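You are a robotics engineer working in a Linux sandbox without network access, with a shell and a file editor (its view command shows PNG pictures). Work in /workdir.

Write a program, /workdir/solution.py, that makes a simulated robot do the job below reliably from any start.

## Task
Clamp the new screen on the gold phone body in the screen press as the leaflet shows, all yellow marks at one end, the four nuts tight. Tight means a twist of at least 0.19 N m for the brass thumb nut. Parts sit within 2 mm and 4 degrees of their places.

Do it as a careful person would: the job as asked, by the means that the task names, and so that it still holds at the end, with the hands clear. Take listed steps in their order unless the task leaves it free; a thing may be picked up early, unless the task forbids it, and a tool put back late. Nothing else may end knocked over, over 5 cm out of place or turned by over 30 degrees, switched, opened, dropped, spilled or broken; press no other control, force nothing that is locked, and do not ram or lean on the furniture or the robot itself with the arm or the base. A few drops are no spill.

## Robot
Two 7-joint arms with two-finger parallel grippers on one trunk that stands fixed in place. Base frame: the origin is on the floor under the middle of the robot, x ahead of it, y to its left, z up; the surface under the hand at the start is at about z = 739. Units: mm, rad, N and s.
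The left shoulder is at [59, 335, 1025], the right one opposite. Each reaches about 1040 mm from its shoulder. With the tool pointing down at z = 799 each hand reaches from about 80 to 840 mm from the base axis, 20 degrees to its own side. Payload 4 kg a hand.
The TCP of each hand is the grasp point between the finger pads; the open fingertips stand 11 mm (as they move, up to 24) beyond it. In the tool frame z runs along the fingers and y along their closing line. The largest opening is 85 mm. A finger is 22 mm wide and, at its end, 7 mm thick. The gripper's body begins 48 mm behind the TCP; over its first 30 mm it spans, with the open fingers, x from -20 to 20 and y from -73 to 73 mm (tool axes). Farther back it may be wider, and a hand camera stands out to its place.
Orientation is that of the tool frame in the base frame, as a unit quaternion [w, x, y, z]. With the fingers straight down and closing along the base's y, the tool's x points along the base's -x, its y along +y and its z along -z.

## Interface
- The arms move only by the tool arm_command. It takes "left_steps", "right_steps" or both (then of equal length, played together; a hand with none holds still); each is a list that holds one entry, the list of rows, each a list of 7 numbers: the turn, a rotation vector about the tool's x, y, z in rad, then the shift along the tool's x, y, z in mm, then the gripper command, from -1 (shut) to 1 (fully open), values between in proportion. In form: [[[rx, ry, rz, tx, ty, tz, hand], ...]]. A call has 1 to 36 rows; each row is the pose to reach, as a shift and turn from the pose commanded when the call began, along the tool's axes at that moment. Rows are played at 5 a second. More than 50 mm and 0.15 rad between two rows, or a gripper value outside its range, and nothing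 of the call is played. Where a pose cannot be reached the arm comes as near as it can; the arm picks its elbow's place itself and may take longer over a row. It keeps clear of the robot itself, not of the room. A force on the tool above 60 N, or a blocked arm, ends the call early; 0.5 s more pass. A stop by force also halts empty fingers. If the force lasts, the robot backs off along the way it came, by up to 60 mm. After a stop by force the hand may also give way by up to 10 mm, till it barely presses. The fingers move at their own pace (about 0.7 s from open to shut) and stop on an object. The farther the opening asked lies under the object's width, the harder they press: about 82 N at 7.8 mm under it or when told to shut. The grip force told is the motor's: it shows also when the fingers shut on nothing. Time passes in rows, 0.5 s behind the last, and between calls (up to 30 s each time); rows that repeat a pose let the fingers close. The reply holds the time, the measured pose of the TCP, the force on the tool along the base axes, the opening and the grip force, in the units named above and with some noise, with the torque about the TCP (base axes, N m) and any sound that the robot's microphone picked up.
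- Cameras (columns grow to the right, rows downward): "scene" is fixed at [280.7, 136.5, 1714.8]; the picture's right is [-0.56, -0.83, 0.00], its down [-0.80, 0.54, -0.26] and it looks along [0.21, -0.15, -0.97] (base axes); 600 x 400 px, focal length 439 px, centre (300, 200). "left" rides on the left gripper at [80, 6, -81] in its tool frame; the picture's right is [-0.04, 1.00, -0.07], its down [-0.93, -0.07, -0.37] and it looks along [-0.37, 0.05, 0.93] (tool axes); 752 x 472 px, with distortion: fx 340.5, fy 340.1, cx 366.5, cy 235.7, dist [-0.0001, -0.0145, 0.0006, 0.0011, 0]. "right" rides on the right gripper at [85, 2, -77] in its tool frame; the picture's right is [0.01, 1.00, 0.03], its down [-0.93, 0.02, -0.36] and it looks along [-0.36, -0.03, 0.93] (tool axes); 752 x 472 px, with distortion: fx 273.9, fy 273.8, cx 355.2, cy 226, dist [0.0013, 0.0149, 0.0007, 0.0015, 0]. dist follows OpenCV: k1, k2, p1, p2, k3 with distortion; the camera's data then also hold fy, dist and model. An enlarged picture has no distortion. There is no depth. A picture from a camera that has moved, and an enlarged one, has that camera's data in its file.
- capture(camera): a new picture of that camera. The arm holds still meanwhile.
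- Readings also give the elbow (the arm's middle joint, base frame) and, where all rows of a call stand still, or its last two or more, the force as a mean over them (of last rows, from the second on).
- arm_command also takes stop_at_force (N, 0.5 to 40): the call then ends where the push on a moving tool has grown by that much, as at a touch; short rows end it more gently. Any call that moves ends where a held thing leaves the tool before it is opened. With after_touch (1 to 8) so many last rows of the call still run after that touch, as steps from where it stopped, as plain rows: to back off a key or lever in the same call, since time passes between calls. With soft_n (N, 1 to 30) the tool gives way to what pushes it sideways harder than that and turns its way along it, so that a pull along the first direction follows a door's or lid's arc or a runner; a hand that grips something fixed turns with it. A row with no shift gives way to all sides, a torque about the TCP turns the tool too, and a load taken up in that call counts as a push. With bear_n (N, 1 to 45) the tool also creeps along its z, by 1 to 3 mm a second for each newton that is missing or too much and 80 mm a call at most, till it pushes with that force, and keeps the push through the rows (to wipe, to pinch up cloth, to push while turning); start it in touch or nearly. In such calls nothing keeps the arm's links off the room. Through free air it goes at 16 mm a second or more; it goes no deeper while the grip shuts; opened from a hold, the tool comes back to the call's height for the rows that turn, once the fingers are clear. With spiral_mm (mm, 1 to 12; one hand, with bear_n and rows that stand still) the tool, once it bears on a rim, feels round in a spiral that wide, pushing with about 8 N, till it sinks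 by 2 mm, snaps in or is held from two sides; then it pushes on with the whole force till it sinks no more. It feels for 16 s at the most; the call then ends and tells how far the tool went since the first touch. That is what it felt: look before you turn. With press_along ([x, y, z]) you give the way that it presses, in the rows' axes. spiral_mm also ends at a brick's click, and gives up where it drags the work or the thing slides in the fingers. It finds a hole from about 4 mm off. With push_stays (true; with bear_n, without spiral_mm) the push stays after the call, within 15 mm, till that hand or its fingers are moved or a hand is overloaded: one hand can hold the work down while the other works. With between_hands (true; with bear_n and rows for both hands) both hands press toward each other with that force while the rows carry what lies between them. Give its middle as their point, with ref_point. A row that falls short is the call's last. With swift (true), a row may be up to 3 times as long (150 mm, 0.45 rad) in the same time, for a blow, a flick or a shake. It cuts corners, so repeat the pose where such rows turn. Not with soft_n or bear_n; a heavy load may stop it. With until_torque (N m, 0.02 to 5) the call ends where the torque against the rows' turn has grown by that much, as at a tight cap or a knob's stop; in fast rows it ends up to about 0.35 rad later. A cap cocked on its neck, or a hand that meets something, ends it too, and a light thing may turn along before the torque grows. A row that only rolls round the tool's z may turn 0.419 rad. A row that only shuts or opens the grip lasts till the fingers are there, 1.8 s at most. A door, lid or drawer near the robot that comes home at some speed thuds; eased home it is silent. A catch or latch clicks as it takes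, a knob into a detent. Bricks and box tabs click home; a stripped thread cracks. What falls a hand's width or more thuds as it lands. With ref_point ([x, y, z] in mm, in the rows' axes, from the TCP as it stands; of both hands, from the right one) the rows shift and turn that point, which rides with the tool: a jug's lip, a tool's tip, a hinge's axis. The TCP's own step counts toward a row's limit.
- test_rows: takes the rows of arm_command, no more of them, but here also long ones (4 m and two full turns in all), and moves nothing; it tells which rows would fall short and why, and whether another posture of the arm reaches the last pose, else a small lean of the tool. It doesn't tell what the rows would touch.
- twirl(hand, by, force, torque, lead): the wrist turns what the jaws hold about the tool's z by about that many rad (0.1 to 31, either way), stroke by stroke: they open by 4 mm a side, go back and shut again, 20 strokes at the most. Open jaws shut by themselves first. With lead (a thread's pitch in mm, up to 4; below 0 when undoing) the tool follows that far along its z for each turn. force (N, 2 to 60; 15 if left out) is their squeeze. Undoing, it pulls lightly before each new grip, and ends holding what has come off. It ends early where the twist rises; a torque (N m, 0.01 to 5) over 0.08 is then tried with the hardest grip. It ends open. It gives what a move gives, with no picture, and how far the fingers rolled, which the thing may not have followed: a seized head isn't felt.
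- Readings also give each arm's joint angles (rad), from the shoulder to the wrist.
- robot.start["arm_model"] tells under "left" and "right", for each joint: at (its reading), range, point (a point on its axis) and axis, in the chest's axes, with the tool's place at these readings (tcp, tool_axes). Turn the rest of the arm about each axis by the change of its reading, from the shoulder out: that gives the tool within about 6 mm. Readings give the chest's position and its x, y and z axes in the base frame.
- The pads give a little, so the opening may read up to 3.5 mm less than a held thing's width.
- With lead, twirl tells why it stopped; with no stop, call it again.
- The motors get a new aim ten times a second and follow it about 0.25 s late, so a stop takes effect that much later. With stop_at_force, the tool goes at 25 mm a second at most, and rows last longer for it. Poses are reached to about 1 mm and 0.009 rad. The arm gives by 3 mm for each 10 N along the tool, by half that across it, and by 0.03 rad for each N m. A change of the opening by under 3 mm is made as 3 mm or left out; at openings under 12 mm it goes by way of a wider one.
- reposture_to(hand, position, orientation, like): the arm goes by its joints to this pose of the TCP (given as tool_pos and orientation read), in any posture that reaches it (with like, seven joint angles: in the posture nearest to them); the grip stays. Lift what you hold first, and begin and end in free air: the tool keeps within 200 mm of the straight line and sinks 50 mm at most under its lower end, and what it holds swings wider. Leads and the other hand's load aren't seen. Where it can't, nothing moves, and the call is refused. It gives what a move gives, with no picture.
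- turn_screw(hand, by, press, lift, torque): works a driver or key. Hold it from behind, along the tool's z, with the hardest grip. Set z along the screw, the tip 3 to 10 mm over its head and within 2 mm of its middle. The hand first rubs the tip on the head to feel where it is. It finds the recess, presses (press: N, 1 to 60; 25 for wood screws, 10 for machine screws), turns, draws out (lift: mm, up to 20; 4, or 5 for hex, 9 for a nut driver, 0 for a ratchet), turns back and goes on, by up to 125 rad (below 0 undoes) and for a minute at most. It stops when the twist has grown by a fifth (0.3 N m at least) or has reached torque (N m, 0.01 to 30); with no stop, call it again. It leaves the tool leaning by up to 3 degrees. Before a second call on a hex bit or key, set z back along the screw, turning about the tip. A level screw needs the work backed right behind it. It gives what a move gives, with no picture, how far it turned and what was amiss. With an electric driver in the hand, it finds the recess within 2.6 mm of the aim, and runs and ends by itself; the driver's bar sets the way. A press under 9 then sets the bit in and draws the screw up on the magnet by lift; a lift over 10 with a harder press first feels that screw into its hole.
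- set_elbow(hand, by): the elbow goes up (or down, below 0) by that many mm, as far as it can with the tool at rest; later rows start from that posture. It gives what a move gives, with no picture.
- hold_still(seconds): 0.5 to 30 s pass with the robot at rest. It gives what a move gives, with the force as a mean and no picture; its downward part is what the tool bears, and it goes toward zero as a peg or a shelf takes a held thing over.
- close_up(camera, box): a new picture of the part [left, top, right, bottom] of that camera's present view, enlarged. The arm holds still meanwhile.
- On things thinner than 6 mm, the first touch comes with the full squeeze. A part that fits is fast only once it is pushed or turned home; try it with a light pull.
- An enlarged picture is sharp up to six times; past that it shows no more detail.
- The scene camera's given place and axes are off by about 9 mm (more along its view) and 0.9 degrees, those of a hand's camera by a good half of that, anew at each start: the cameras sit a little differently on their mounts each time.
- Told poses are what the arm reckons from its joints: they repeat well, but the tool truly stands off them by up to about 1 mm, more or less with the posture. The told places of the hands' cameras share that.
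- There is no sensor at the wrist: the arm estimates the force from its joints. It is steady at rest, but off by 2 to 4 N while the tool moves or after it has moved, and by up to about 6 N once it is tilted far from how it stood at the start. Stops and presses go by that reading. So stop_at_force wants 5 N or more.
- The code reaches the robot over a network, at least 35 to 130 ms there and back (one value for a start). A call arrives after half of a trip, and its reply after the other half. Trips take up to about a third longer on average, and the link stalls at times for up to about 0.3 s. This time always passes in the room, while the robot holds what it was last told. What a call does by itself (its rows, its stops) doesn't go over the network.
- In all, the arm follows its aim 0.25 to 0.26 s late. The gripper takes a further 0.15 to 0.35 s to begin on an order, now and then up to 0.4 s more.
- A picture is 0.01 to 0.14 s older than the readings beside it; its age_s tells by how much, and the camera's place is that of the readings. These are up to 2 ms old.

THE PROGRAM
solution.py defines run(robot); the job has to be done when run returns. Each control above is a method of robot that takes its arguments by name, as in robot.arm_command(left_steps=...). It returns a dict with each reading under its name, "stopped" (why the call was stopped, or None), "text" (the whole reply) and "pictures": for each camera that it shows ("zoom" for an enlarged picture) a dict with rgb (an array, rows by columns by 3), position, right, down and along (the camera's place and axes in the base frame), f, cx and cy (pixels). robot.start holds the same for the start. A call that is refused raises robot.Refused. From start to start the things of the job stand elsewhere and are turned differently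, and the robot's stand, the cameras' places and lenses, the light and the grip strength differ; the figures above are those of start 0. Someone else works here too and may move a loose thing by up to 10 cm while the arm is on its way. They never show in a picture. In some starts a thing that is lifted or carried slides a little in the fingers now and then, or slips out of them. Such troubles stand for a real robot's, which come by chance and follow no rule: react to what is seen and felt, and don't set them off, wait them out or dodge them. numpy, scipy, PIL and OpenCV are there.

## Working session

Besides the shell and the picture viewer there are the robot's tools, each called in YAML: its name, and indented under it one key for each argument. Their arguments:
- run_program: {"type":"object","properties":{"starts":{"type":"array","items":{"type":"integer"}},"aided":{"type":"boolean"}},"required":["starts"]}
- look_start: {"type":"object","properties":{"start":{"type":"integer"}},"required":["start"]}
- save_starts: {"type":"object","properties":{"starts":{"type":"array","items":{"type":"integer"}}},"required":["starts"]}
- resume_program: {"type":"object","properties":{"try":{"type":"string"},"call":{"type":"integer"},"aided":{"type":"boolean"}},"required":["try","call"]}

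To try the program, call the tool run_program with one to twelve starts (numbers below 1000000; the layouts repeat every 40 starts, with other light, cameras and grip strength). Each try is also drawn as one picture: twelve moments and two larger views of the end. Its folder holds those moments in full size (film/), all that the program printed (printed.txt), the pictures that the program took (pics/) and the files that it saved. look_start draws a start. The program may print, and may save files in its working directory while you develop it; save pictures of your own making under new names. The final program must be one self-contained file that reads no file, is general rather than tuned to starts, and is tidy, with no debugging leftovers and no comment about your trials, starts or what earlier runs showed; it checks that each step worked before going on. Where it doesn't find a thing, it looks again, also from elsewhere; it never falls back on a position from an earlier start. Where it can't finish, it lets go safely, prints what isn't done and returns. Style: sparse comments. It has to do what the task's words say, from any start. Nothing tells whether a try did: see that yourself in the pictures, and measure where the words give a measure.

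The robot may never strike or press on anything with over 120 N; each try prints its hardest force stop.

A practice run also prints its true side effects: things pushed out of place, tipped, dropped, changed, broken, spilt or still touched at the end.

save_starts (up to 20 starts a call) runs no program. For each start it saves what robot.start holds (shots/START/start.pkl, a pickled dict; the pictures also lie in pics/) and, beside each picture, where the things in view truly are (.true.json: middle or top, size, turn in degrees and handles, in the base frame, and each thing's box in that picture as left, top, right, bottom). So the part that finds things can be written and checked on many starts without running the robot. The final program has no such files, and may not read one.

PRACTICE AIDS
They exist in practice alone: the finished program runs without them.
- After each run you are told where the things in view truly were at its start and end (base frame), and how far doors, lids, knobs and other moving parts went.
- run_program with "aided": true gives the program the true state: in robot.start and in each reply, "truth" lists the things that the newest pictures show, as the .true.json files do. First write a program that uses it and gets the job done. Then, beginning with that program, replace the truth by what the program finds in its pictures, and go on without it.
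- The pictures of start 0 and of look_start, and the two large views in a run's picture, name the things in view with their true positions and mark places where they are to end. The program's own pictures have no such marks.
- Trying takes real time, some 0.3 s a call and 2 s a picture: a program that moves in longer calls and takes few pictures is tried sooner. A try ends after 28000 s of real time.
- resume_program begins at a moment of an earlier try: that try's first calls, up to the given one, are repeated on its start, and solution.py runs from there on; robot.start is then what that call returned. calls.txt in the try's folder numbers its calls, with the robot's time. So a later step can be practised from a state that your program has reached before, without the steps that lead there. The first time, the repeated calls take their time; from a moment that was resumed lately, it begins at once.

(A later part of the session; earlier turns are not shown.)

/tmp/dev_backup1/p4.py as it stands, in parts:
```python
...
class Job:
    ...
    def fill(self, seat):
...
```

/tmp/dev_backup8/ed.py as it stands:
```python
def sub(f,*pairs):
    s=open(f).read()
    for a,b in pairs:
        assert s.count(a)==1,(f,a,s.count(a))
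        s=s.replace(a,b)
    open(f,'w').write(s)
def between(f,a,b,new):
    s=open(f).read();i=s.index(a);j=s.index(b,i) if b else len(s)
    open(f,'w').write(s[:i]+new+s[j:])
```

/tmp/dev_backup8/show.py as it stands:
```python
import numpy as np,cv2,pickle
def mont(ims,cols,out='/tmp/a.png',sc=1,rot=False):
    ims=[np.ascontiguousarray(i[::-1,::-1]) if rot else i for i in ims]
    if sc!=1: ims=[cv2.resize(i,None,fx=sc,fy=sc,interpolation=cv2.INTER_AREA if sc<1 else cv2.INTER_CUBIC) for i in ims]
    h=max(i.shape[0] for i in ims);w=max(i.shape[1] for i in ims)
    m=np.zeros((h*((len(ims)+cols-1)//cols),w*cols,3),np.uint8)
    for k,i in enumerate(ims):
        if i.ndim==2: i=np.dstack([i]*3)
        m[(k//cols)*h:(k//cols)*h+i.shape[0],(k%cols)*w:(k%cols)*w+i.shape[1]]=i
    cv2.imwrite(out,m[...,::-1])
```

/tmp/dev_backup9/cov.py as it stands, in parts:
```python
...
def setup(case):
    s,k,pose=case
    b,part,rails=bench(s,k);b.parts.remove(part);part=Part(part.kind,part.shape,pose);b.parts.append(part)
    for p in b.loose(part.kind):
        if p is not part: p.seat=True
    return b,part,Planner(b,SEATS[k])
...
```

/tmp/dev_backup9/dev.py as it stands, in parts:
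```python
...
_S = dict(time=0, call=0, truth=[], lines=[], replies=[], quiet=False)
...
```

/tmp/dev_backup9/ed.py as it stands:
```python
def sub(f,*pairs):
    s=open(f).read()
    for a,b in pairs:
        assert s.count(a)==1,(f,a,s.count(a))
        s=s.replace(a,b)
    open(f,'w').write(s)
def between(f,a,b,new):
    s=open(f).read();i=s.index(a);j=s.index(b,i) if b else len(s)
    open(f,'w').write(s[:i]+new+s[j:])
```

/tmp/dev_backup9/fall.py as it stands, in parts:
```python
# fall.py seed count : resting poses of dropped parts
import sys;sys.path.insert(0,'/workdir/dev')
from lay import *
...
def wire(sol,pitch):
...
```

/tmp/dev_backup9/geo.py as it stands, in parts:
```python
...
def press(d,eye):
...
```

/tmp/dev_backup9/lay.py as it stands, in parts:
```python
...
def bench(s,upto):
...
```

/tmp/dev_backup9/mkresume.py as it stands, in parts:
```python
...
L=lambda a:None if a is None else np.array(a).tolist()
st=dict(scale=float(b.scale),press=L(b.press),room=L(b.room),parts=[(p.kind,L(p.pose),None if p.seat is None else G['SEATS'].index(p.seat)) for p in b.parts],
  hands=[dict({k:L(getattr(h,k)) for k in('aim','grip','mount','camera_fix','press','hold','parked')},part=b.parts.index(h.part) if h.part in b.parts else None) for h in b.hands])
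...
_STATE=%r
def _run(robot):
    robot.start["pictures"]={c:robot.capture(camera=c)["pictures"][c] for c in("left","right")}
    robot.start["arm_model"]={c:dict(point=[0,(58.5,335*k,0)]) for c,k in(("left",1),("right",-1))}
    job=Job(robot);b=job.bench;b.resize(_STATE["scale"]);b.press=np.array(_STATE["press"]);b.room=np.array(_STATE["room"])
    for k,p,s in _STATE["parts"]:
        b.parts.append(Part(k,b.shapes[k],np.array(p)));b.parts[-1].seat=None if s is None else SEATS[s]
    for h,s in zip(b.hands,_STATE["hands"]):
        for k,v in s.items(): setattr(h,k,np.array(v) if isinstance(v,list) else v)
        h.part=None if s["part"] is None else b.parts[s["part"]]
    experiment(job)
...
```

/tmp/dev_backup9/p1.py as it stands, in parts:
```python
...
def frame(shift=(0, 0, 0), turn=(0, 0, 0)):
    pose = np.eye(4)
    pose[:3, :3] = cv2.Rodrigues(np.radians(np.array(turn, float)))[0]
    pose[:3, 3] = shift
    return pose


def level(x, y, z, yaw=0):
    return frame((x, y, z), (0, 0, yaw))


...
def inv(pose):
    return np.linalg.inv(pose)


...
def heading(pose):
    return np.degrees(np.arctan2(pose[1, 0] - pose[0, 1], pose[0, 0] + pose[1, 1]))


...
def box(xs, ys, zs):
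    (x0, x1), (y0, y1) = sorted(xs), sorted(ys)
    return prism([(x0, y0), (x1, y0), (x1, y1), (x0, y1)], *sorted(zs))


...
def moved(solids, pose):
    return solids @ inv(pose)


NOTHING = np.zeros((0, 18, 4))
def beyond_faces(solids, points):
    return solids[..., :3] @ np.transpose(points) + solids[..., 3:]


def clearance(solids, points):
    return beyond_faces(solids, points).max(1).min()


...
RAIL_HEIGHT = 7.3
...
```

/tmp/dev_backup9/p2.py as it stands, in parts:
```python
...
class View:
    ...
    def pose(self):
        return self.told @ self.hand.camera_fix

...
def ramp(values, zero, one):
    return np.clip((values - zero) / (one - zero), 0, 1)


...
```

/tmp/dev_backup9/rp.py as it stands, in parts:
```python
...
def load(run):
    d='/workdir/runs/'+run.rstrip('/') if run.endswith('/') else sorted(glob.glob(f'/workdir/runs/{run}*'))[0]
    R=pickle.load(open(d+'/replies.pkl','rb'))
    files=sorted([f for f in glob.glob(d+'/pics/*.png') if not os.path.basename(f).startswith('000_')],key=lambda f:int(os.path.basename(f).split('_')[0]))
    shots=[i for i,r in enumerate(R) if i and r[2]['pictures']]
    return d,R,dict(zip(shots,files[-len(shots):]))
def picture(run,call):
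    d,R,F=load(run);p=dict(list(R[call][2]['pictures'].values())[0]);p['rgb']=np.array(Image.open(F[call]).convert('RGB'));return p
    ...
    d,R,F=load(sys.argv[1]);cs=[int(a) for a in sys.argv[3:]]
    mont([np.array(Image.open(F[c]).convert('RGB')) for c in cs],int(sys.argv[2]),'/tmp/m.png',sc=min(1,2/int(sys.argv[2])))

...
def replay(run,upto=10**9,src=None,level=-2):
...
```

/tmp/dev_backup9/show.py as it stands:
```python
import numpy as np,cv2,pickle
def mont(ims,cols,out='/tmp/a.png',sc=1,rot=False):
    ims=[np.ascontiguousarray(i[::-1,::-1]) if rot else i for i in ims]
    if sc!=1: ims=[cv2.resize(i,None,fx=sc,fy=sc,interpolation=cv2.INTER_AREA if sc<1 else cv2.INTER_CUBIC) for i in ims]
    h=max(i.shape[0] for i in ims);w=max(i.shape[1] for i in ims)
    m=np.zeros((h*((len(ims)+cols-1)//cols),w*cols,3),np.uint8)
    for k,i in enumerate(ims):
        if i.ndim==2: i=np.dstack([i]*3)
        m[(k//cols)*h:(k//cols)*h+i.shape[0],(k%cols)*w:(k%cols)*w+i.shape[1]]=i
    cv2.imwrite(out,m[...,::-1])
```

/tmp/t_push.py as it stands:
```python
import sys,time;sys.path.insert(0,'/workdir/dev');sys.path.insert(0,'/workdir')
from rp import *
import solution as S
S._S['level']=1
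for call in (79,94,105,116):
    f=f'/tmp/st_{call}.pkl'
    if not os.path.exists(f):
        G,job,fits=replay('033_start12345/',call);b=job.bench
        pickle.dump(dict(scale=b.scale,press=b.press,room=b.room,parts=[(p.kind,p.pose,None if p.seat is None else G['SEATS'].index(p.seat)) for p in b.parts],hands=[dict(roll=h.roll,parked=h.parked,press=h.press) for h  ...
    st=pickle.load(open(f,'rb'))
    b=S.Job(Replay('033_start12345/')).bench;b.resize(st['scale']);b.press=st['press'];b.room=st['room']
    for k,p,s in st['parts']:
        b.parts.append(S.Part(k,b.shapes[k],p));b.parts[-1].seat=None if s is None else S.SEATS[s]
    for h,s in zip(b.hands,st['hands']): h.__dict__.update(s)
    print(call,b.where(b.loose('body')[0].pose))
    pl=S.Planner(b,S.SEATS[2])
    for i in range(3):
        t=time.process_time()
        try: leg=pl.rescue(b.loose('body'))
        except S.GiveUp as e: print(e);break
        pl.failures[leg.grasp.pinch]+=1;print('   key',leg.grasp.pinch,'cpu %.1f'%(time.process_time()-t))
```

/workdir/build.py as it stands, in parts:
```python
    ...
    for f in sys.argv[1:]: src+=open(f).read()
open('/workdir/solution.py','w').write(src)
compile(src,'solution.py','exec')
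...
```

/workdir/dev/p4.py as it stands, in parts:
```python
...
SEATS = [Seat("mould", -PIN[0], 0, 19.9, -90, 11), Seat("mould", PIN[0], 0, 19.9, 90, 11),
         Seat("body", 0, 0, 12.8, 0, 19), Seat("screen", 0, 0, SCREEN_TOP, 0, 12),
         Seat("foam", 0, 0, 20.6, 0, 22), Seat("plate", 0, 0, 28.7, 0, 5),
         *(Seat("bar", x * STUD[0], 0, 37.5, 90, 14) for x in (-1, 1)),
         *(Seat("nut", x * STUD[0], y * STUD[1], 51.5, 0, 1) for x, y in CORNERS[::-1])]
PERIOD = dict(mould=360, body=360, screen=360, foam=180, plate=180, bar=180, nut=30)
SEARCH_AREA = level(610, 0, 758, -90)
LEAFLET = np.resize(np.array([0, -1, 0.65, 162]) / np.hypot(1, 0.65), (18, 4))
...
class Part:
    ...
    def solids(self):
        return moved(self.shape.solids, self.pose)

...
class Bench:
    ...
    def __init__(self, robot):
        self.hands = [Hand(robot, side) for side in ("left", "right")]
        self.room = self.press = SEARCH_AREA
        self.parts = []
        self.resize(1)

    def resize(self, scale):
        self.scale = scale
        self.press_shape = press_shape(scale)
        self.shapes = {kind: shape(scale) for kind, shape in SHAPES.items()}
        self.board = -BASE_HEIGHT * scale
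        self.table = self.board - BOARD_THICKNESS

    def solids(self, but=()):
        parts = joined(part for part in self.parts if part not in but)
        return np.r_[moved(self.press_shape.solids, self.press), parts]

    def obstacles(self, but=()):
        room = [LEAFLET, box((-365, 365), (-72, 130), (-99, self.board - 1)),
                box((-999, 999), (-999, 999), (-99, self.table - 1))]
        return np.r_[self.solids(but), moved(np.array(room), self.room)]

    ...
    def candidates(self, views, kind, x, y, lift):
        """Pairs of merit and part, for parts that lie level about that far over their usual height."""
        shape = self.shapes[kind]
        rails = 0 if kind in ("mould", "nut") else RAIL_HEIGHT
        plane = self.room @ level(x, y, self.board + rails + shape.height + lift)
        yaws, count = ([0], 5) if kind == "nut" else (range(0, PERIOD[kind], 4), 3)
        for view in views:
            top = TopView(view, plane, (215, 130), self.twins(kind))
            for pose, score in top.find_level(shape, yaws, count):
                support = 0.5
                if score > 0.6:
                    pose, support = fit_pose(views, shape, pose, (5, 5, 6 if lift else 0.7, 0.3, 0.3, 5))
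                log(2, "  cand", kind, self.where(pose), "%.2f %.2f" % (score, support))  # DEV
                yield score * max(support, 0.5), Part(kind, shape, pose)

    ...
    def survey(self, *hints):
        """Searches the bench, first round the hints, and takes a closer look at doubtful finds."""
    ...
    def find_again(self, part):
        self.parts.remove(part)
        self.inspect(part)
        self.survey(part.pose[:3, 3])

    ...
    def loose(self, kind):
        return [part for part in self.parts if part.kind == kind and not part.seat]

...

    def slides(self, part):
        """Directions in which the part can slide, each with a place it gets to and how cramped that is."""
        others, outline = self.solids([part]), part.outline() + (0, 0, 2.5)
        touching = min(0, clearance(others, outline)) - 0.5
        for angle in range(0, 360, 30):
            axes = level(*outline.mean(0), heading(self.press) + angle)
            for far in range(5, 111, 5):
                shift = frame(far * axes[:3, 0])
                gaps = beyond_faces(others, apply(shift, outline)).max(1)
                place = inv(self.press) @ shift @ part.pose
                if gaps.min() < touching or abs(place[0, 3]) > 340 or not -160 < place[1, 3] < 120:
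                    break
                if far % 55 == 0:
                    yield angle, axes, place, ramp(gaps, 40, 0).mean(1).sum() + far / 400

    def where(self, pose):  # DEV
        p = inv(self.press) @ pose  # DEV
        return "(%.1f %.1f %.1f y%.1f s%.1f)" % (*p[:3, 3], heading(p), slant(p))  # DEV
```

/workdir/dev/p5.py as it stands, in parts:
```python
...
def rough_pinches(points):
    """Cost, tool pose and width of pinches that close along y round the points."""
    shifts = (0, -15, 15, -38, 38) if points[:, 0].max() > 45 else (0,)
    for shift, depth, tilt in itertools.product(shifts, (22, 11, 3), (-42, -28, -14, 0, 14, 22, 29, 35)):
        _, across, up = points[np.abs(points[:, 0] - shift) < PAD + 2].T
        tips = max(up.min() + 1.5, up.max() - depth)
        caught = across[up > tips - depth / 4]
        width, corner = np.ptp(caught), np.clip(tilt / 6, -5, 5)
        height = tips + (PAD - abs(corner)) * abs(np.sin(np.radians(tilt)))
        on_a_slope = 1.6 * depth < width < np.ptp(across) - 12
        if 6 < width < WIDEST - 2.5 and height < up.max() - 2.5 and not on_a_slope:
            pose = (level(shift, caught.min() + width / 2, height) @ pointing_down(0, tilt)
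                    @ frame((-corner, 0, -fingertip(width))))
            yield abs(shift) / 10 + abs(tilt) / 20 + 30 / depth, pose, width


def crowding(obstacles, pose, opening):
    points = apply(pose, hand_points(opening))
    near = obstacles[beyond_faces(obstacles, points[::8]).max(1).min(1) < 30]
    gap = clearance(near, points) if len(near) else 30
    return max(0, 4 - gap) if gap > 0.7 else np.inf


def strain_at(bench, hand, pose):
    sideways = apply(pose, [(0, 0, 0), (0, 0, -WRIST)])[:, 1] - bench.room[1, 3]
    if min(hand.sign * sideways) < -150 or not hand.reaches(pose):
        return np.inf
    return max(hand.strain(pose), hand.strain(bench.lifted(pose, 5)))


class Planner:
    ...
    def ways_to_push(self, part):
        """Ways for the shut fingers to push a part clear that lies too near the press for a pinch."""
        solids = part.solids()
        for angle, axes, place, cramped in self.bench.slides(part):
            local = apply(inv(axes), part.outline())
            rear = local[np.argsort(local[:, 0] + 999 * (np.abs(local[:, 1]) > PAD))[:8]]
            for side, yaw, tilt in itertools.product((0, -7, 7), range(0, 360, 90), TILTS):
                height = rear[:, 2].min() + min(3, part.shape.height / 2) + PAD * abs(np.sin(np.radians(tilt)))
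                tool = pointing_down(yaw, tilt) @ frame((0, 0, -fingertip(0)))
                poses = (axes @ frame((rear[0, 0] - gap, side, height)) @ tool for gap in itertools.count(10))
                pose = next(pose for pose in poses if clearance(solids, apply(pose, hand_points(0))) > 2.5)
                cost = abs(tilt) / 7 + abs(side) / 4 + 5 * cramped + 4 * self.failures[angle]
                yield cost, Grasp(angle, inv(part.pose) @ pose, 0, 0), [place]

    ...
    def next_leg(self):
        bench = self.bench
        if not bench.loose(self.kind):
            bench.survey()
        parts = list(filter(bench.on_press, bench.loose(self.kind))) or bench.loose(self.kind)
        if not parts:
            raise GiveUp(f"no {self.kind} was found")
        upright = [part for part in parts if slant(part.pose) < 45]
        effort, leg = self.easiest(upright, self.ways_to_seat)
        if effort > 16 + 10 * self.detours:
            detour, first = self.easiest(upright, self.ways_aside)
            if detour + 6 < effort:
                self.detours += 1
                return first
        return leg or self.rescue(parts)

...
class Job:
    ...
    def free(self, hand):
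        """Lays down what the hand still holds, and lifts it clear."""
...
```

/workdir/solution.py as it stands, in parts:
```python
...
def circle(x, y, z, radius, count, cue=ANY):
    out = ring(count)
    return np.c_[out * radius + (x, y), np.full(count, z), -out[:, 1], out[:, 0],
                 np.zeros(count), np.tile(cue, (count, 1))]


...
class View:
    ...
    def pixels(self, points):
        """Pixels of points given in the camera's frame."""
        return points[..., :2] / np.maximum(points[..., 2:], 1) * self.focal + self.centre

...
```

```bash
cd /workdir && python - <<'E'
import sys;sys.path.insert(0,'dev')
from ed import *
sub('dev/p4.py',
('''each with a place it gets to and how cramped that is."""
        others, outline = self.solids([part]), part.outline() + (0, 0, 2.5)
        touching = min(0, clearance(others, outline)) - 0.5
''','''each with a place it gets to and how awkward that is."""
        others, outline = np.r_[self.solids([part]), self.rails], part.outline() + (0, 0, 2.5)
        touching = min(0, clearance(others, outline)) - 0.5
'''),
('ramp(gaps, 40, 0).mean(1).sum() + far / 400','ramp(gaps, 40, 0).mean(1).sum() + (far + place[1, 3] + 160) / 400'),
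('''        self.parts = []
        self.resize(1)''','''        self.parts, self.rails = [], NOTHING
        self.resize(1)'''),
('''    def slides(self, part):''','''    def note_rails(self):
        """The long parts are laid out on pairs of rails, which stay behind."""
        heights = (self.press[2, 3] - 99, self.press[2, 3] + self.board + RAIL_HEIGHT)
        pair = np.array([box((x - 3, x + 3), (-18, 18), heights) for x in (-36, 36)])
        beds = [level(*part.pose[:2, 3], 0, heading(part.pose)) for part in self.parts if part.kind in ON_RAILS]
        self.rails = np.concatenate([NOTHING, *(moved(pair, bed) for bed in beds)])

    def slides(self, part):'''),
('''rails = 0 if kind in ("mould", "nut") else RAIL_HEIGHT''','''rails = RAIL_HEIGHT * (kind in ON_RAILS)'''),
('''SEARCH_AREA = level''','''ON_RAILS = ("body", "screen", "foam", "plate", "bar")
SEARCH_AREA = level'''))
sub('dev/p5.py',
('''        for angle, axes, place, cramped in self.bench.slides(part):
''','''        for angle, axes, place, awkward in self.bench.slides(part):
            skew = abs(np.sin(np.radians(2 * heading(inv(axes) @ part.pose)))) * (part.kind != "nut")
'''),
('5 * cramped + 4 * self.failures[angle]','5 * awkward + 3 * skew + 4 * self.failures[angle]'),
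('''        bench.survey()
        for seat in SEATS:''','''        bench.survey()
        bench.note_rails()
        for seat in SEATS:'''))
E
python - <<'E'
import json
T=json.load(open('/workdir/shots/0/pics/000_scene.true.json'))['things']
for t in T: print(t['name'],t['centre'],t['size'],t.get('yaw'),t.get('foot_top_z'))
E
ls runs/031_start28/film | head -20
```

```text
green mould end [657.0, 89.0, 757.0] [31.0, 76.0, 24.0] -174.0 [745.0, 769.0]
blue clamp bar [526.0, 299.0, 756.0] [20.0, 118.0, 8.0] 90.0 [752.0, 760.0]
green mould end [667.0, -14.0, 757.0] [31.0, 76.0, 24.0] -174.0 [745.0, 769.0]
blue clamp bar [603.0, -239.0, 756.0] [20.0, 118.0, 8.0] 105.0 [752.0, 760.0]
gold phone body [653.0, -132.0, 756.0] [124.0, 58.0, 7.0] -120.0 [752.0, 760.0]
new white screen [600.0, 203.0, 754.0] [124.0, 58.0, 3.0] 83.0 [752.0, 755.0]
orange foam pad [555.0, -148.0, 753.0] [123.0, 57.0, 5.0] -84.0 [748.0, 758.0]
black pressure plate [516.0, 207.0, 756.0] [123.0, 57.0, 8.0] 75.0 [752.0, 760.0]
brass thumb nut [508.0, 356.0, 752.0] [26.0, 26.0, 14.0] -85.0 [745.0, 759.0]
brass thumb nut [575.0, 360.0, 752.0] [26.0, 26.0, 14.0] 127.0 [745.0, 759.0]
brass thumb nut [567.0, -289.0, 752.0] [26.0, 26.0, 14.0] -174.0 [745.0, 759.0]
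brass thumb nut [642.0, -266.0, 752.0] [26.0, 26.0, 14.0] -161.0 [745.0, 759.0]
blue contact plate [582.0, -427.0, 756.0] [77.0, 38.0, 5.0] -84.0 [753.0, 758.0]
screen press [560.0, 27.0, 773.0] [184.0, 124.0, 57.0] -84.0 [745.0, 802.0]
green radio board [662.0, -419.0, 756.0] [69.0, 28.0, 4.0] -84.0 [753.0, 758.0]
grey job board [589.0, 30.0, 746.0] [685.0, 190.0, 13.0] -84.0 [739.0, 752.0]
00_0s.png
01_38s.png
02_71s.png
03_108s.png
04_153s.png
05_228s.png
06_288s.png
07_404s.png
08_561s.png
09_741s.png
10_826s.png
11_919s.png
```

```bash
cd /workdir && python build.py /tmp/cap.py && cat > /tmp/t_rail.py <<'E'
import sys,time;sys.path.insert(0,'/workdir/dev');sys.path.insert(0,'/workdir')
from rp import *
from show import mont
import cv2
from fall import wire
G,job,fits=replay('033_start12345/',36,src='/workdir/solution.py');b=job.bench
pickle.dump(b.rails,open('/tmp/rails.pkl','wb'))
d,R,F=load('033_start12345/')
ims=[]
for c in (90,112):
    p=picture('033_start12345/',c);v=G['View'](p,b.hands[0]);im=p['rgb'].copy()
    for s in b.rails:
        P=wire(s,2);P=P[P[:,2]>P[:,2].max()-.1]
        for q in v.pixels(G['apply'](G['inv'](v.pose),P)): cv2.circle(im,tuple(int(x) for x in np.clip(q,-9,2000)),1,(255,0,255),-1)
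    ims.append(im)
ims.append(np.array(Image.open('/workdir/runs/031_start28/film/11_919s.png').convert('RGB').resize((752,472))))
mont(ims,2,'/tmp/m.png',sc=1)
E
python /tmp/t_rail.py
```

```text
1770 lines
```

View /tmp/m.png

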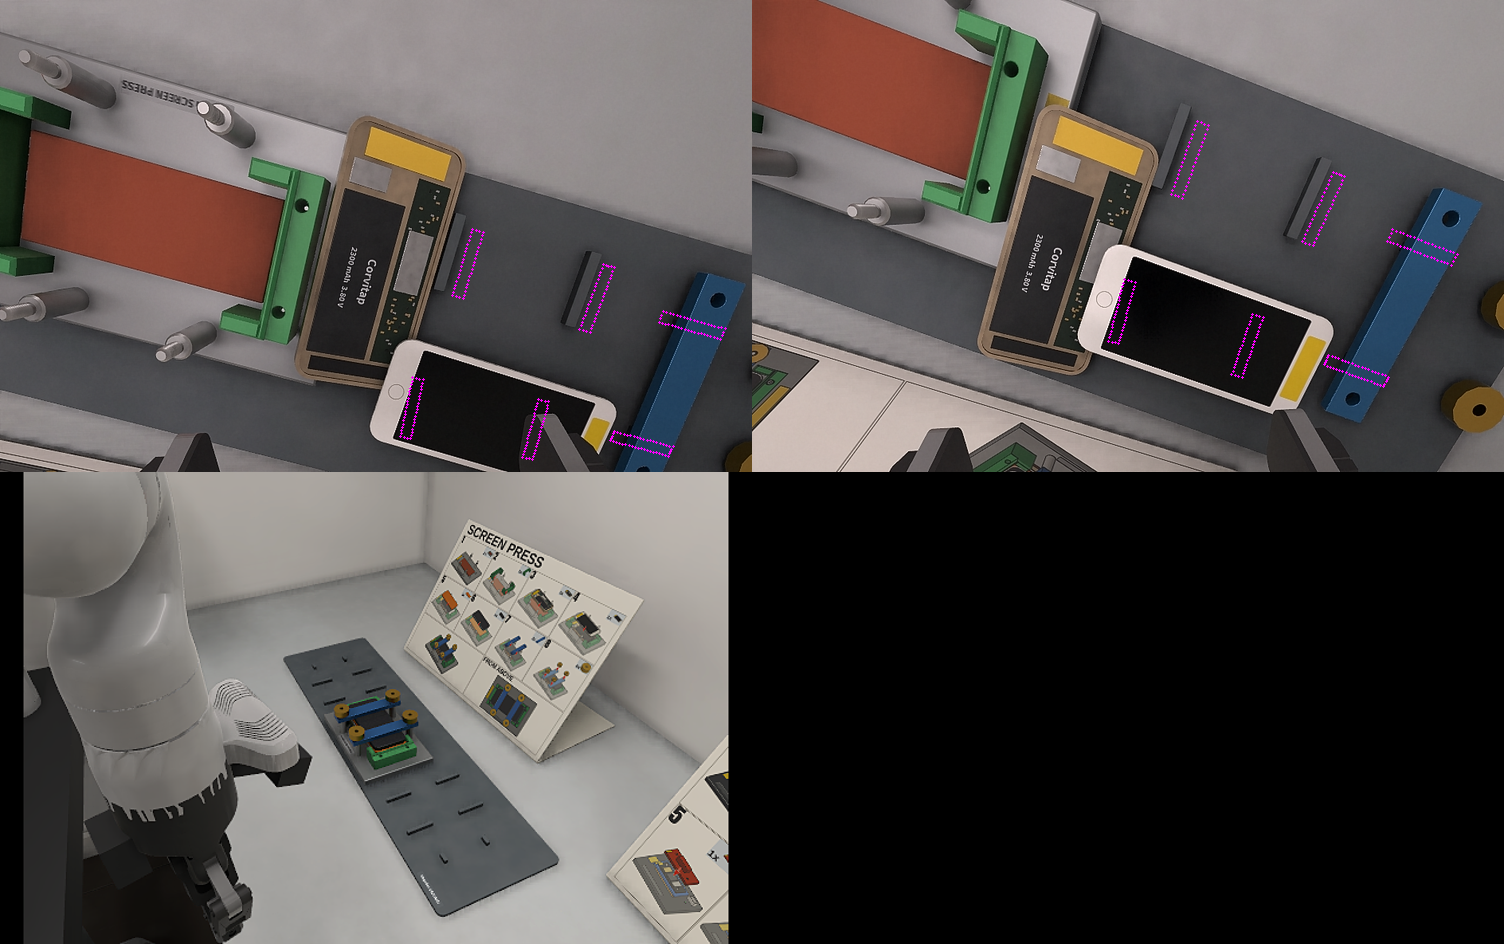

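```bash
cd /workdir && python - <<'E'
import sys;sys.path.insert(0,'dev')
from ed import *
sub('dev/p4.py',
('box((x - 3, x + 3), (-18, 18), heights)','box((x - 6, x + 6), (-18, 18), heights)'),
('touching = min(0, clearance(others, outline)) - 0.5','touching = beyond_faces(others, outline).max(1).min(1, initial=0) - 0.5'),
('if gaps.min() < touching or','if any(gaps.min(1) < touching) or'))
sub('dev/mkresume.py',('room=L(b.room),','room=L(b.room),rails=L(getattr(b,"rails",pickle.load(open("/tmp/rails.pkl","rb")))),'),
('b.room=np.array(_STATE["room"])','b.room=np.array(_STATE["room"]);b.rails=np.array(_STATE["rails"])'))
sub('dev/cov.py',('b,part,rails=bench(s,k);','b,part,rails=bench(s,k);b.rails=rails;'))
sub('/tmp/t_push.py',("b.room=st['room']","b.room=st['room'];b.rails=pickle.load(open('/tmp/rails.pkl','rb'))"))
E
python build.py /tmp/cap.py; python /tmp/t_rail.py; python /tmp/t_push.py 2>&1 | grep -v -E "Trying|ways_to_tip inf"; cp /tmp/cov.pkl /tmp/cov_old.pkl; time python dev/cov.py
```

```text
1770 lines
79 (-109.2 -9.9 11.1 y89.1 s36.0)
   0    0.0 plan body ways_to_push 8.4 left w 0/0 [79.28 -6.66 10.69] tilt -0 lean 0 roll 204 | tilt -0 lean 0 roll 209 | (-109.2 -119.9 11.2 y89.1 s36.0)
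   key 270 cpu 2.3
   0    0.0 plan body ways_to_push 11.3 left w 0/0 [-79.32 -12.96  15.02] tilt -0 lean 0 roll 211 | tilt -0 lean 0 roll 206 | (-109.2 100.1 11.0 y89.1 s36.0)
   key 90 cpu 2.3
   0    0.0 plan body ways_to_push 12.4 left w 0/0 [79.28 -6.66 10.69] tilt -0 lean 0 roll 204 | tilt -0 lean 0 roll 209 | (-109.2 -119.9 11.2 y89.1 s36.0)
   key 270 cpu 2.2
94 (-113.8 -8.9 3.5 y90.6 s17.5)
   0    0.0 plan body ways_to_push 6.9 left w 0/0 [79.34 -6.04 17.75] tilt -0 lean 0 roll 204 | tilt -0 lean 0 roll 208 | (-113.8 -118.9 3.6 y90.6 s17.5)
   key 270 cpu 1.6
   0    0.0 plan body ways_to_push 10.9 left w 0/0 [79.34 -6.04 17.75] tilt -0 lean 0 roll 204 | tilt -0 lean 0 roll 208 | (-113.8 -118.9 3.6 y90.6 s17.5)
   key 270 cpu 1.5
   0    0.0 plan body ways_to_push 12.0 left w 0/0 [-81.19  -4.09  17.19] tilt -0 lean -0 roll 121 | tilt -0 lean -0 roll 116 | (-113.8 101.1 3.4 y90.6 s17.5)
   key 90 cpu 1.6
105 (-115.5 -11.7 3.0 y90.6 s16.9)
   0    0.0 plan body ways_to_push 7.5 left w 0/0 [81.35 -9.12 18.07] tilt -7 lean -0 roll 119 | tilt -7 lean -0 roll 126 | (-115.5 -121.7 3.1 y90.6 s16.9)
   key 270 cpu 1.6
   0    0.0 plan body ways_to_push 11.5 left w 0/0 [81.35 -9.12 18.07] tilt -7 lean -0 roll 119 | tilt -7 lean -0 roll 126 | (-115.5 -121.7 3.1 y90.6 s16.9)
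   key 270 cpu 1.6
   0    0.0 plan body ways_to_push 12.2 left w 0/0 [-81.18  -3.84  17.39] tilt -0 lean -0 roll 121 | tilt -0 lean -0 roll 116 | (-115.5 98.3 2.9 y90.6 s16.9)
   key 90 cpu 1.6
116 (-115.6 43.4 3.2 y90.7 s16.9)
   0    0.0 plan body ways_to_push 10.9 left w 0/0 [-81.25  -3.77  17.35] tilt -0 lean -0 roll 118 | tilt -0 lean -0 roll 116 | (-115.6 98.4 3.2 y90.7 s16.9)
   key 90 cpu 1.3
   0    0.0 plan body ways_to_push 14.9 left w 0/0 [-81.25  -3.77  17.35] tilt -0 lean -0 roll 118 | tilt -0 lean -0 roll 116 | (-115.6 98.4 3.2 y90.7 s16.9)
   key 90 cpu 1.3
   0    0.0 plan body ways_to_push 18.9 left w 0/0 [-81.25  -3.77  17.35] tilt -0 lean -0 roll 118 | tilt -0 lean -0 roll 116 | (-115.6 98.4 3.2 y90.7 s16.9)
   key 90 cpu 1.3
240 start 13 seat 1 mould (55.5 138.5 -6.6 y16.4 s73.9)
659 start 10 seat 0 mould (-32.3 152.0 1.1 y-11.3 s0.0)
76 start 18 seat 8 nut (7.1 51.0 -0.0 y20.4 s180.0)
77 start 18 seat 8 nut (58.1 52.2 -0.0 y-15.8 s180.0)
101 start 13 seat 10 nut (-1.5 53.3 -0.0 y174.7 s180.0)
154 start 1 seat 8 nut (64.8 57.9 17.3 y170.4 s51.6)
356 start 4 seat 11 nut (-1.8 -56.5 -0.0 y-177.7 s180.0)
433 start 4 seat 8 nut (-1.7 42.0 -0.0 y-179.6 s180.0)
477 start 13 seat 10 nut (-37.4 77.6 -13.4 y-126.9 s180.0)
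517 start 18 seat 10 nut (-58.1 52.0 -0.0 y38.3 s180.0)
532 start 6 seat 11 nut (-6.5 -56.3 -0.0 y169.3 s180.0)
535 start 2 seat 8 nut (53.0 166.1 -3.9 y-119.6 s6.5)
555 start 8 seat 8 nut (1.1 45.1 -0.0 y30.9 s180.0)
563 start 17 seat 8 nut (29.9 71.6 -12.3 y113.3 s180.0)
574 start 0 seat 9 nut (-1.6 -52.2 -0.0 y-138.7 s180.0)
607 start 11 seat 11 nut (-10.8 -51.6 -0.0 y-177.7 s180.0)
194 start 11 seat 3 screen (-102.3 33.5 2.0 y-95.9 s25.7)
bar {'seat': 86, 'push': 17, 'tip': 11} max cpu 6.7
body {'tip': 8, 'seat': 127, 'aside': 3} max cpu 5.1
mould {'aside': 1, 'seat': 62, 'tip': 25, 'NONE': 2} max cpu 2.5
nut {'tip': 76, 'seat': 100, 'NONE': 14, 'push': 5} max cpu 5.1
plate {'seat': 51} max cpu 0.9
screen {'seat': 60, 'tip': 2, 'push': 6, 'aside': 3, 'NONE': 1} max cpu 6.3
real	4m29.949s
user	8m50.812s
sys	0m0.503s
```

```bash
cd /workdir && python - <<'E'
import sys;sys.path.insert(0,'dev')
from ed import *
between('dev/p4.py','    def slides(self, part):','    def where(self, pose):','''    def slides(self, part):
        """Directions in which the part can slide, each with a place it gets to and how awkward that is."""
        others, outline = self.solids([part]), part.outline() + (0, 0, 2.5)
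        touching = min(0, clearance(others, outline)) - 1.5
        for angle, far in itertools.product(range(0, 360, 30), (55, 110)):
            axes = level(*outline.mean(0), heading(self.press) + angle)
            way = [outline + step * axes[:3, 0] for step in range(5, far + 1, 5)]
            place = inv(self.press) @ frame(far * axes[:3, 0]) @ part.pose
            x, y = place[:2, 3]
            if abs(x) < 340 and -160 < y < 120 and all(clearance(others, points) > touching for points in way):
                snags = np.mean([(beyond_faces(self.rails, points).max(1) < 0).any() for points in way])
                cramped = ramp(beyond_faces(others, way[-1]).max(1), 40, 0).mean(1).sum()
                yield angle, axes, place, cramped + snags + (far + 2 * max(0, y)) / 400

''')
sub('dev/p4.py',('box((x - 6, x + 6), (-18, 18), heights)','box((x - 3, x + 3), (-18, 18), heights)'))
sub('dev/p5.py',('np.ptp(across) - 12','np.ptp(across) - 15'))
E
python build.py /tmp/cap.py; python /tmp/t_rail.py; cat >> /tmp/t_push.py <<'E'
p=b.loose('body')[0]
for a,ax,pl_,aw in b.slides(p): print(a,b.where(pl_),'%.2f'%aw)
h=b.hands[0];ob=b.obstacles()
import collections
c=collections.Counter()
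for cost,g,places in pl.ways_to_push(p):
    if g.pinch==270:
        s=p.pose@g.pose;e=b.press@places[0]@g.pose
        c[tuple(bool(np.isfinite(v)) for v in(S.strain_at(b,h,s),S.crowding(ob,s,0),S.strain_at(b,h,e),S.crowding(b.obstacles([p]),e,7)))]+=1
print(c)
E
python /tmp/t_push.py 2>&1 | grep -v -E "Trying|ways_to_tip inf"
```

```text
1769 lines
79 (-109.2 -9.9 11.1 y89.1 s36.0)
   0    0.0 plan body ways_to_push 5.3 left w 0/0 [  2.52 -54.78   9.79] tilt -0 lean 0 roll 210 | tilt -0 lean 0 roll 206 | (-164.2 -9.9 11.2 y89.1 s36.0)
   key 180 cpu 2.6
   0    0.0 plan body ways_to_push 5.8 left w 0/0 [ 67.76 -52.55   9.39] tilt -0 lean 0 roll 268 | tilt -0 lean 0 roll 267 | (-136.7 -57.6 11.2 y89.1 s36.0)
   key 240 cpu 2.7
   0    0.0 plan body ways_to_push 7.1 left w 0/0 [ 26.81 -57.52   7.8 ] tilt -0 lean 0 roll 240 | tilt -0 lean 0 roll 237 | (-156.8 -37.4 11.2 y89.1 s36.0)
   key 210 cpu 2.7
94 (-113.8 -8.9 3.5 y90.6 s17.5)
   0    0.0 plan body ways_to_push 6.2 left w 0/0 [79.34 -6.04 17.75] tilt -0 lean 0 roll 204 | tilt -0 lean 0 roll 208 | (-113.8 -118.9 3.6 y90.6 s17.5)
   key 270 cpu 1.8
   0    0.0 plan body ways_to_push 6.8 left w 0/0 [ 71.5  -47.3   14.73] tilt -0 lean 0 roll 177 | tilt -0 lean 0 roll 177 | (-168.8 -104.1 3.6 y90.6 s17.5)
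   key 240 cpu 1.8
   0    0.0 plan body ways_to_push 10.2 left w 0/0 [79.34 -6.04 17.75] tilt -0 lean 0 roll 204 | tilt -0 lean 0 roll 208 | (-113.8 -118.9 3.6 y90.6 s17.5)
   key 270 cpu 2.1
105 (-115.5 -11.7 3.0 y90.6 s16.9)
   0    0.0 plan body ways_to_push 6.7 left w 0/0 [ 71.49 -47.12  14.97] tilt -0 lean -0 roll 177 | tilt -0 lean -0 roll 177 | (-170.5 -107.0 3.2 y90.6 s16.9)
   key 240 cpu 1.8
   0    0.0 plan body ways_to_push 6.8 left w 0/0 [81.35 -9.12 18.07] tilt -7 lean -0 roll 119 | tilt -7 lean -0 roll 126 | (-115.5 -121.7 3.1 y90.6 s16.9)
   key 270 cpu 1.8
   0    0.0 plan body ways_to_push 10.4 left w 0/0 [-81.18  -3.84  17.39] tilt -0 lean -0 roll 121 | tilt -0 lean -0 roll 116 | (-115.5 98.3 2.9 y90.6 s16.9)
   key 90 cpu 2.1
116 (-115.6 43.4 3.2 y90.7 s16.9)
   0    0.0 plan body ways_to_push 8.5 left w 0/0 [77.34 -6.64 20.14] tilt 7 lean -0 roll 204 | tilt 7 lean 0 roll 210 | (-115.6 -66.6 3.3 y90.7 s16.9)
   key 270 cpu 1.6
   0    0.0 plan body ways_to_push 9.1 left w 0/0 [-81.25  -3.77  17.35] tilt -0 lean -0 roll 118 | tilt -0 lean -0 roll 116 | (-115.6 98.4 3.2 y90.7 s16.9)
   key 90 cpu 1.6
   0    0.0 plan body ways_to_push 9.2 left w 0/0 [ 68.82 -46.05  16.54] tilt 7 lean -0 roll 175 | tilt 7 lean 0 roll 173 | (-170.6 -51.8 3.4 y90.7 s16.9)
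   key 240 cpu 1.6
90 (-166.0 -739.1 -763.5 y175.6 s16.8) 1.43
120 (-161.1 -767.1 -763.5 y175.6 s16.8) 1.46
150 (-142.8 -788.9 -763.4 y175.6 s16.8) 1.50
150 (-174.4 -834.0 -763.3 y175.6 s16.8) 1.60
180 (-116.1 -798.7 -763.4 y175.6 s16.8) 1.28
180 (-120.9 -853.5 -763.3 y175.6 s16.8) 1.53
210 (-88.0 -793.8 -763.4 y175.6 s16.8) 1.05
210 (-64.9 -843.7 -763.3 y175.6 s16.8) 0.96
240 (-66.2 -775.5 -763.5 y175.6 s16.8) 1.23
240 (-21.2 -807.1 -763.4 y175.6 s16.8) 0.64
270 (-56.4 -748.8 -763.5 y175.6 s16.8) 1.69
270 (-1.6 -753.7 -763.5 y175.6 s16.8) 1.05
Counter({(True, True, True, True): 96, (False, True, True, True): 63, (False, True, False, True): 20, (False, False, True, True): 15, (False, False, False, True): 15, (False, False, False, False): 6, (False, True, False, False): 1})
```

```bash
cd /workdir && python - <<'E'
import sys;sys.path.insert(0,'dev')
from ed import *
sub('dev/p4.py',('cramped + snags +','cramped + 2.5 * snags +'))
E
cat > /tmp/exp.py <<'E'

def experiment(job):
    _S["level"]=1
    _S["cap"]=2200
    b=job.bench
    for h in b.hands:
        h.part=None
        job.free(h)
    b.find_again(b.loose("body")[0])
    job.fill(SEATS[2])
    job.fill(SEATS[3])
E
python dev/mkresume.py 033_start12345/ 72 /tmp/exp.py; sed -n 68,78p runs/033_start12345/calls.txt | cut -c1-150; grep -o "('body'.\{0,300\}" /tmp/state.py | head -2
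```

```text
1791 lines
68 119.7 s close_up
69 123.5 s arm_command
70 124.8 s arm_command
71 126.0 s arm_command
72 127.3 s arm_command
73 130.4 s arm_command
74 134.7 s arm_command
75 134.8 s close_up
76 137.1 s arm_command
77 137.2 s close_up
78 140.5 s arm_command
('body', [[-0.1129543025187061, -0.9935994928390516, 0.0011719097629482673, 594.8866266305939], [0.9935914934550042, -0.1129483029806705, 0.004315667693587473, 191.65075131198265], [-0.004155680012638905, 0.001651872805793954, 0.9999900007699408, 846.1885107322895], [0.0, 0.0, 0.0, 1.0]], None), ('nut', [[
```

resume_program:
  try: "033_start12345"
  call: 73
  aided: true

```text
start 12345: the program ran to its end; ended at 558 s after 129 calls; force stops 0; side effects: none; picture: runs/034_start12345/film.png
truly, at the start (base frame, mm): green mould end middle [729.0, 64.0, 767.0], turned 5.0 degrees; blue clamp bar middle [622.0, 286.0, 766.0], turned -85.0 degrees; green mould end middle [744.0, -42.0, 767.0], turned 7.0 degrees; blue clamp bar middle [674.0, -283.0, 766.0], turned -85.0 degrees; gold phone body middle [595.0, 192.0, 766.0], turned 96.0 degrees; new white screen middle [678.0, 193.0, 763.0], turned -80.0 degrees; orange foam pad middle [628.0, -186.0, 763.0], turned -85.0 degrees; black pressure plate middle [716.0, -183.0, 766.0], turned 105.0 degrees; brass thumb nut middle [592.0, 340.0, 762.0], turned 145.0 degrees; brass thumb nut middle [648.0, 354.0, 762.0], turned 26.0 degrees; brass thumb nut middle [640.0, -346.0, 762.0], turned 22.0 degrees; brass thumb nut middle [719.0, -348.0, 762.0], turned 162.0 degrees; screen press middle [634.0, 0.0, 784.0], turned -85.0 degrees; grey job board middle [662.0, 3.0, 755.0], turned -85.0 degrees; leaflet middle [872.0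, 72.0, 881.0], turned -82.0 degrees
truly, at the end (base frame, mm): green mould end middle [628.0, 64.0, 780.0], turned 95.0 degrees; blue clamp bar middle [622.0, 286.0, 766.0], turned -85.0 degrees; green mould end middle [640.0, -64.0, 780.0], turned -85.0 degrees; blue clamp bar middle [674.0, -284.0, 766.0], turned -85.0 degrees; gold phone body middle [617.0, 110.0, 767.0], turned 5.0 degrees; new white screen middle [675.0, 201.0, 764.0], turned -88.0 degrees; orange foam pad middle [628.0, -186.0, 763.0], turned -85.0 degrees; black pressure plate middle [716.0, -183.0, 766.0], turned 105.0 degrees; brass thumb nut middle [592.0, 340.0, 762.0], turned 145.0 degrees; brass thumb nut middle [648.0, 354.0, 762.0], turned 26.0 degrees; brass thumb nut middle [640.0, -346.0, 762.0], turned 22.0 degrees; brass thumb nut middle [719.0, -348.0, 762.0], turned 162.0 degrees; screen press middle [634.0, 0.0, 784.0], turned -85.0 degrees; grey job board middle [662.0, 3.0, 755.0], turned -85.0 degrees; leaflet middle [872.0, 72.0, 881.0], turned -82.0 degrees; blue contact plate middle [672.0, -461.0, 764.0], turned -104.0 degrees
pect body (-112.7 -8.2 4.1 y90.7 s18.5) 3 0.82 (-112.3 -8.3 3.8 y90.7 s18.6) T[-0.5 -1.   0.5] yaw 5.0/6 tilt 18
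 105  456.7 plan body ways_to_seat inf
 105  456.7 plan body ways_aside inf
 105  456.7 plan body ways_to_tip inf
 105  456.7 plan body ways_to_push 5.1 left w 0/0 [79.21 -6.91 18.81] tilt -0 lean 0 roll 204 | tilt -0 lean 0 roll 208 | (-112.3 -118.3 3.9 y90.7 s18.6)
 107  488.7 locate body (-112.0 -8.0 3.8 y90.8 s18.5) 0.94 c0.00 [ 0.3  -0.3  -0.08] [0.08 0.06 0.09] T[-0.2 -1.3  0.5] yaw 5.0/6 tilt 18
Trying the body again: it is not where it was
 107  488.7 RETRY body it is not where it was
 113  499.0 inspect body (-112.3 -8.3 3.8 y90.7 s18.6) 3 0.86 (-112.5 -8.2 4.0 y90.7 s18.8) T[-0.5 -0.8  0.7] yaw 5.0/6 tilt 18
 113  499.0 plan body ways_to_seat inf
 113  499.0 plan body ways_aside inf
 113  499.0 plan body ways_to_tip inf
 113  499.0 plan body ways_to_push 5.1 left w 0/0 [79.19 -6.98 18.79] tilt -0 lean 0 roll 204 | tilt -0 lean 0 roll 208 | (-112.5 -118.2 4.1 y90.7 s18.8)
 115  531.0 locate body (-111.7 -7.8 4.2 y90.8 s18.6) 0.95 c0.00 [ 0.39 -0.9  -0.05] [0.18 0.02 0.09] T[-0.  -1.6  0.9] yaw 5.0/6 tilt 18
Trying the body again: it is not where it was
 115  531.0 RETRY body it is not where it was
 121  541.3 inspect body (-112.5 -8.2 4.0 y90.7 s18.8) 3 0.91 (-112.2 -8.2 4.0 y90.7 s18.6) T[-0.4 -1.1  0.7] yaw 5.0/6 tilt 18
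 121  541.3 plan body ways_to_seat inf
 121  541.3 plan body ways_aside inf
 121  541.3 plan body ways_to_tip inf
 121  541.3 plan body ways_to_push 5.1 left w 0/0 [79.25 -6.95 18.77] tilt -0 lean -0 roll 204 | tilt -0 lean -0 roll 208 | (-112.2 -118.2 4.1 y90.7 s18.6)
 123  547.5 locate body (-111.8 -8.0 4.1 y90.8 s18.6) 0.95 c0.00 [ 0.22 -0.48 -0.03] [0.05 0.12 0.15] T[-0.2 -1.5  0.8] yaw 5.0/6 tilt 18
Trying the body again: it is not where it was
 123  547.5 RETRY body it is not where it was
 129  557.8 inspect body (-112.2 -8.2 4.0 y90.7 s18.6) 3 0.90 (-112.5 -8.4 4.0 y90.8 s18.8) T[-0.6 -0.9  0.7] yaw 5.0/6 tilt 18
 129  557.8 Traceback (most recent call last):
  File "solution.py", line 1763, in run
    _run(_Recorder(robot))
    ~~~~^^^^^^^^^^^^^^^^^^
  File "solution.py", line 1780, in _run
    experiment(job)
    ~~~~~~~~~~^^^^^
  File "solution.py", line 1790, in experiment
    job.fill(SEATS[2])
    ~~~~~~~~^^^^^^^^^^
  File "solution.py", line 1374, in fill
    raise GiveUp(f"the {seat.kind} could not be fitted")
<run_path>.GiveUp: the body could not be fitted

 129  557.8 end: real 600 cpu 351 retries 12
```

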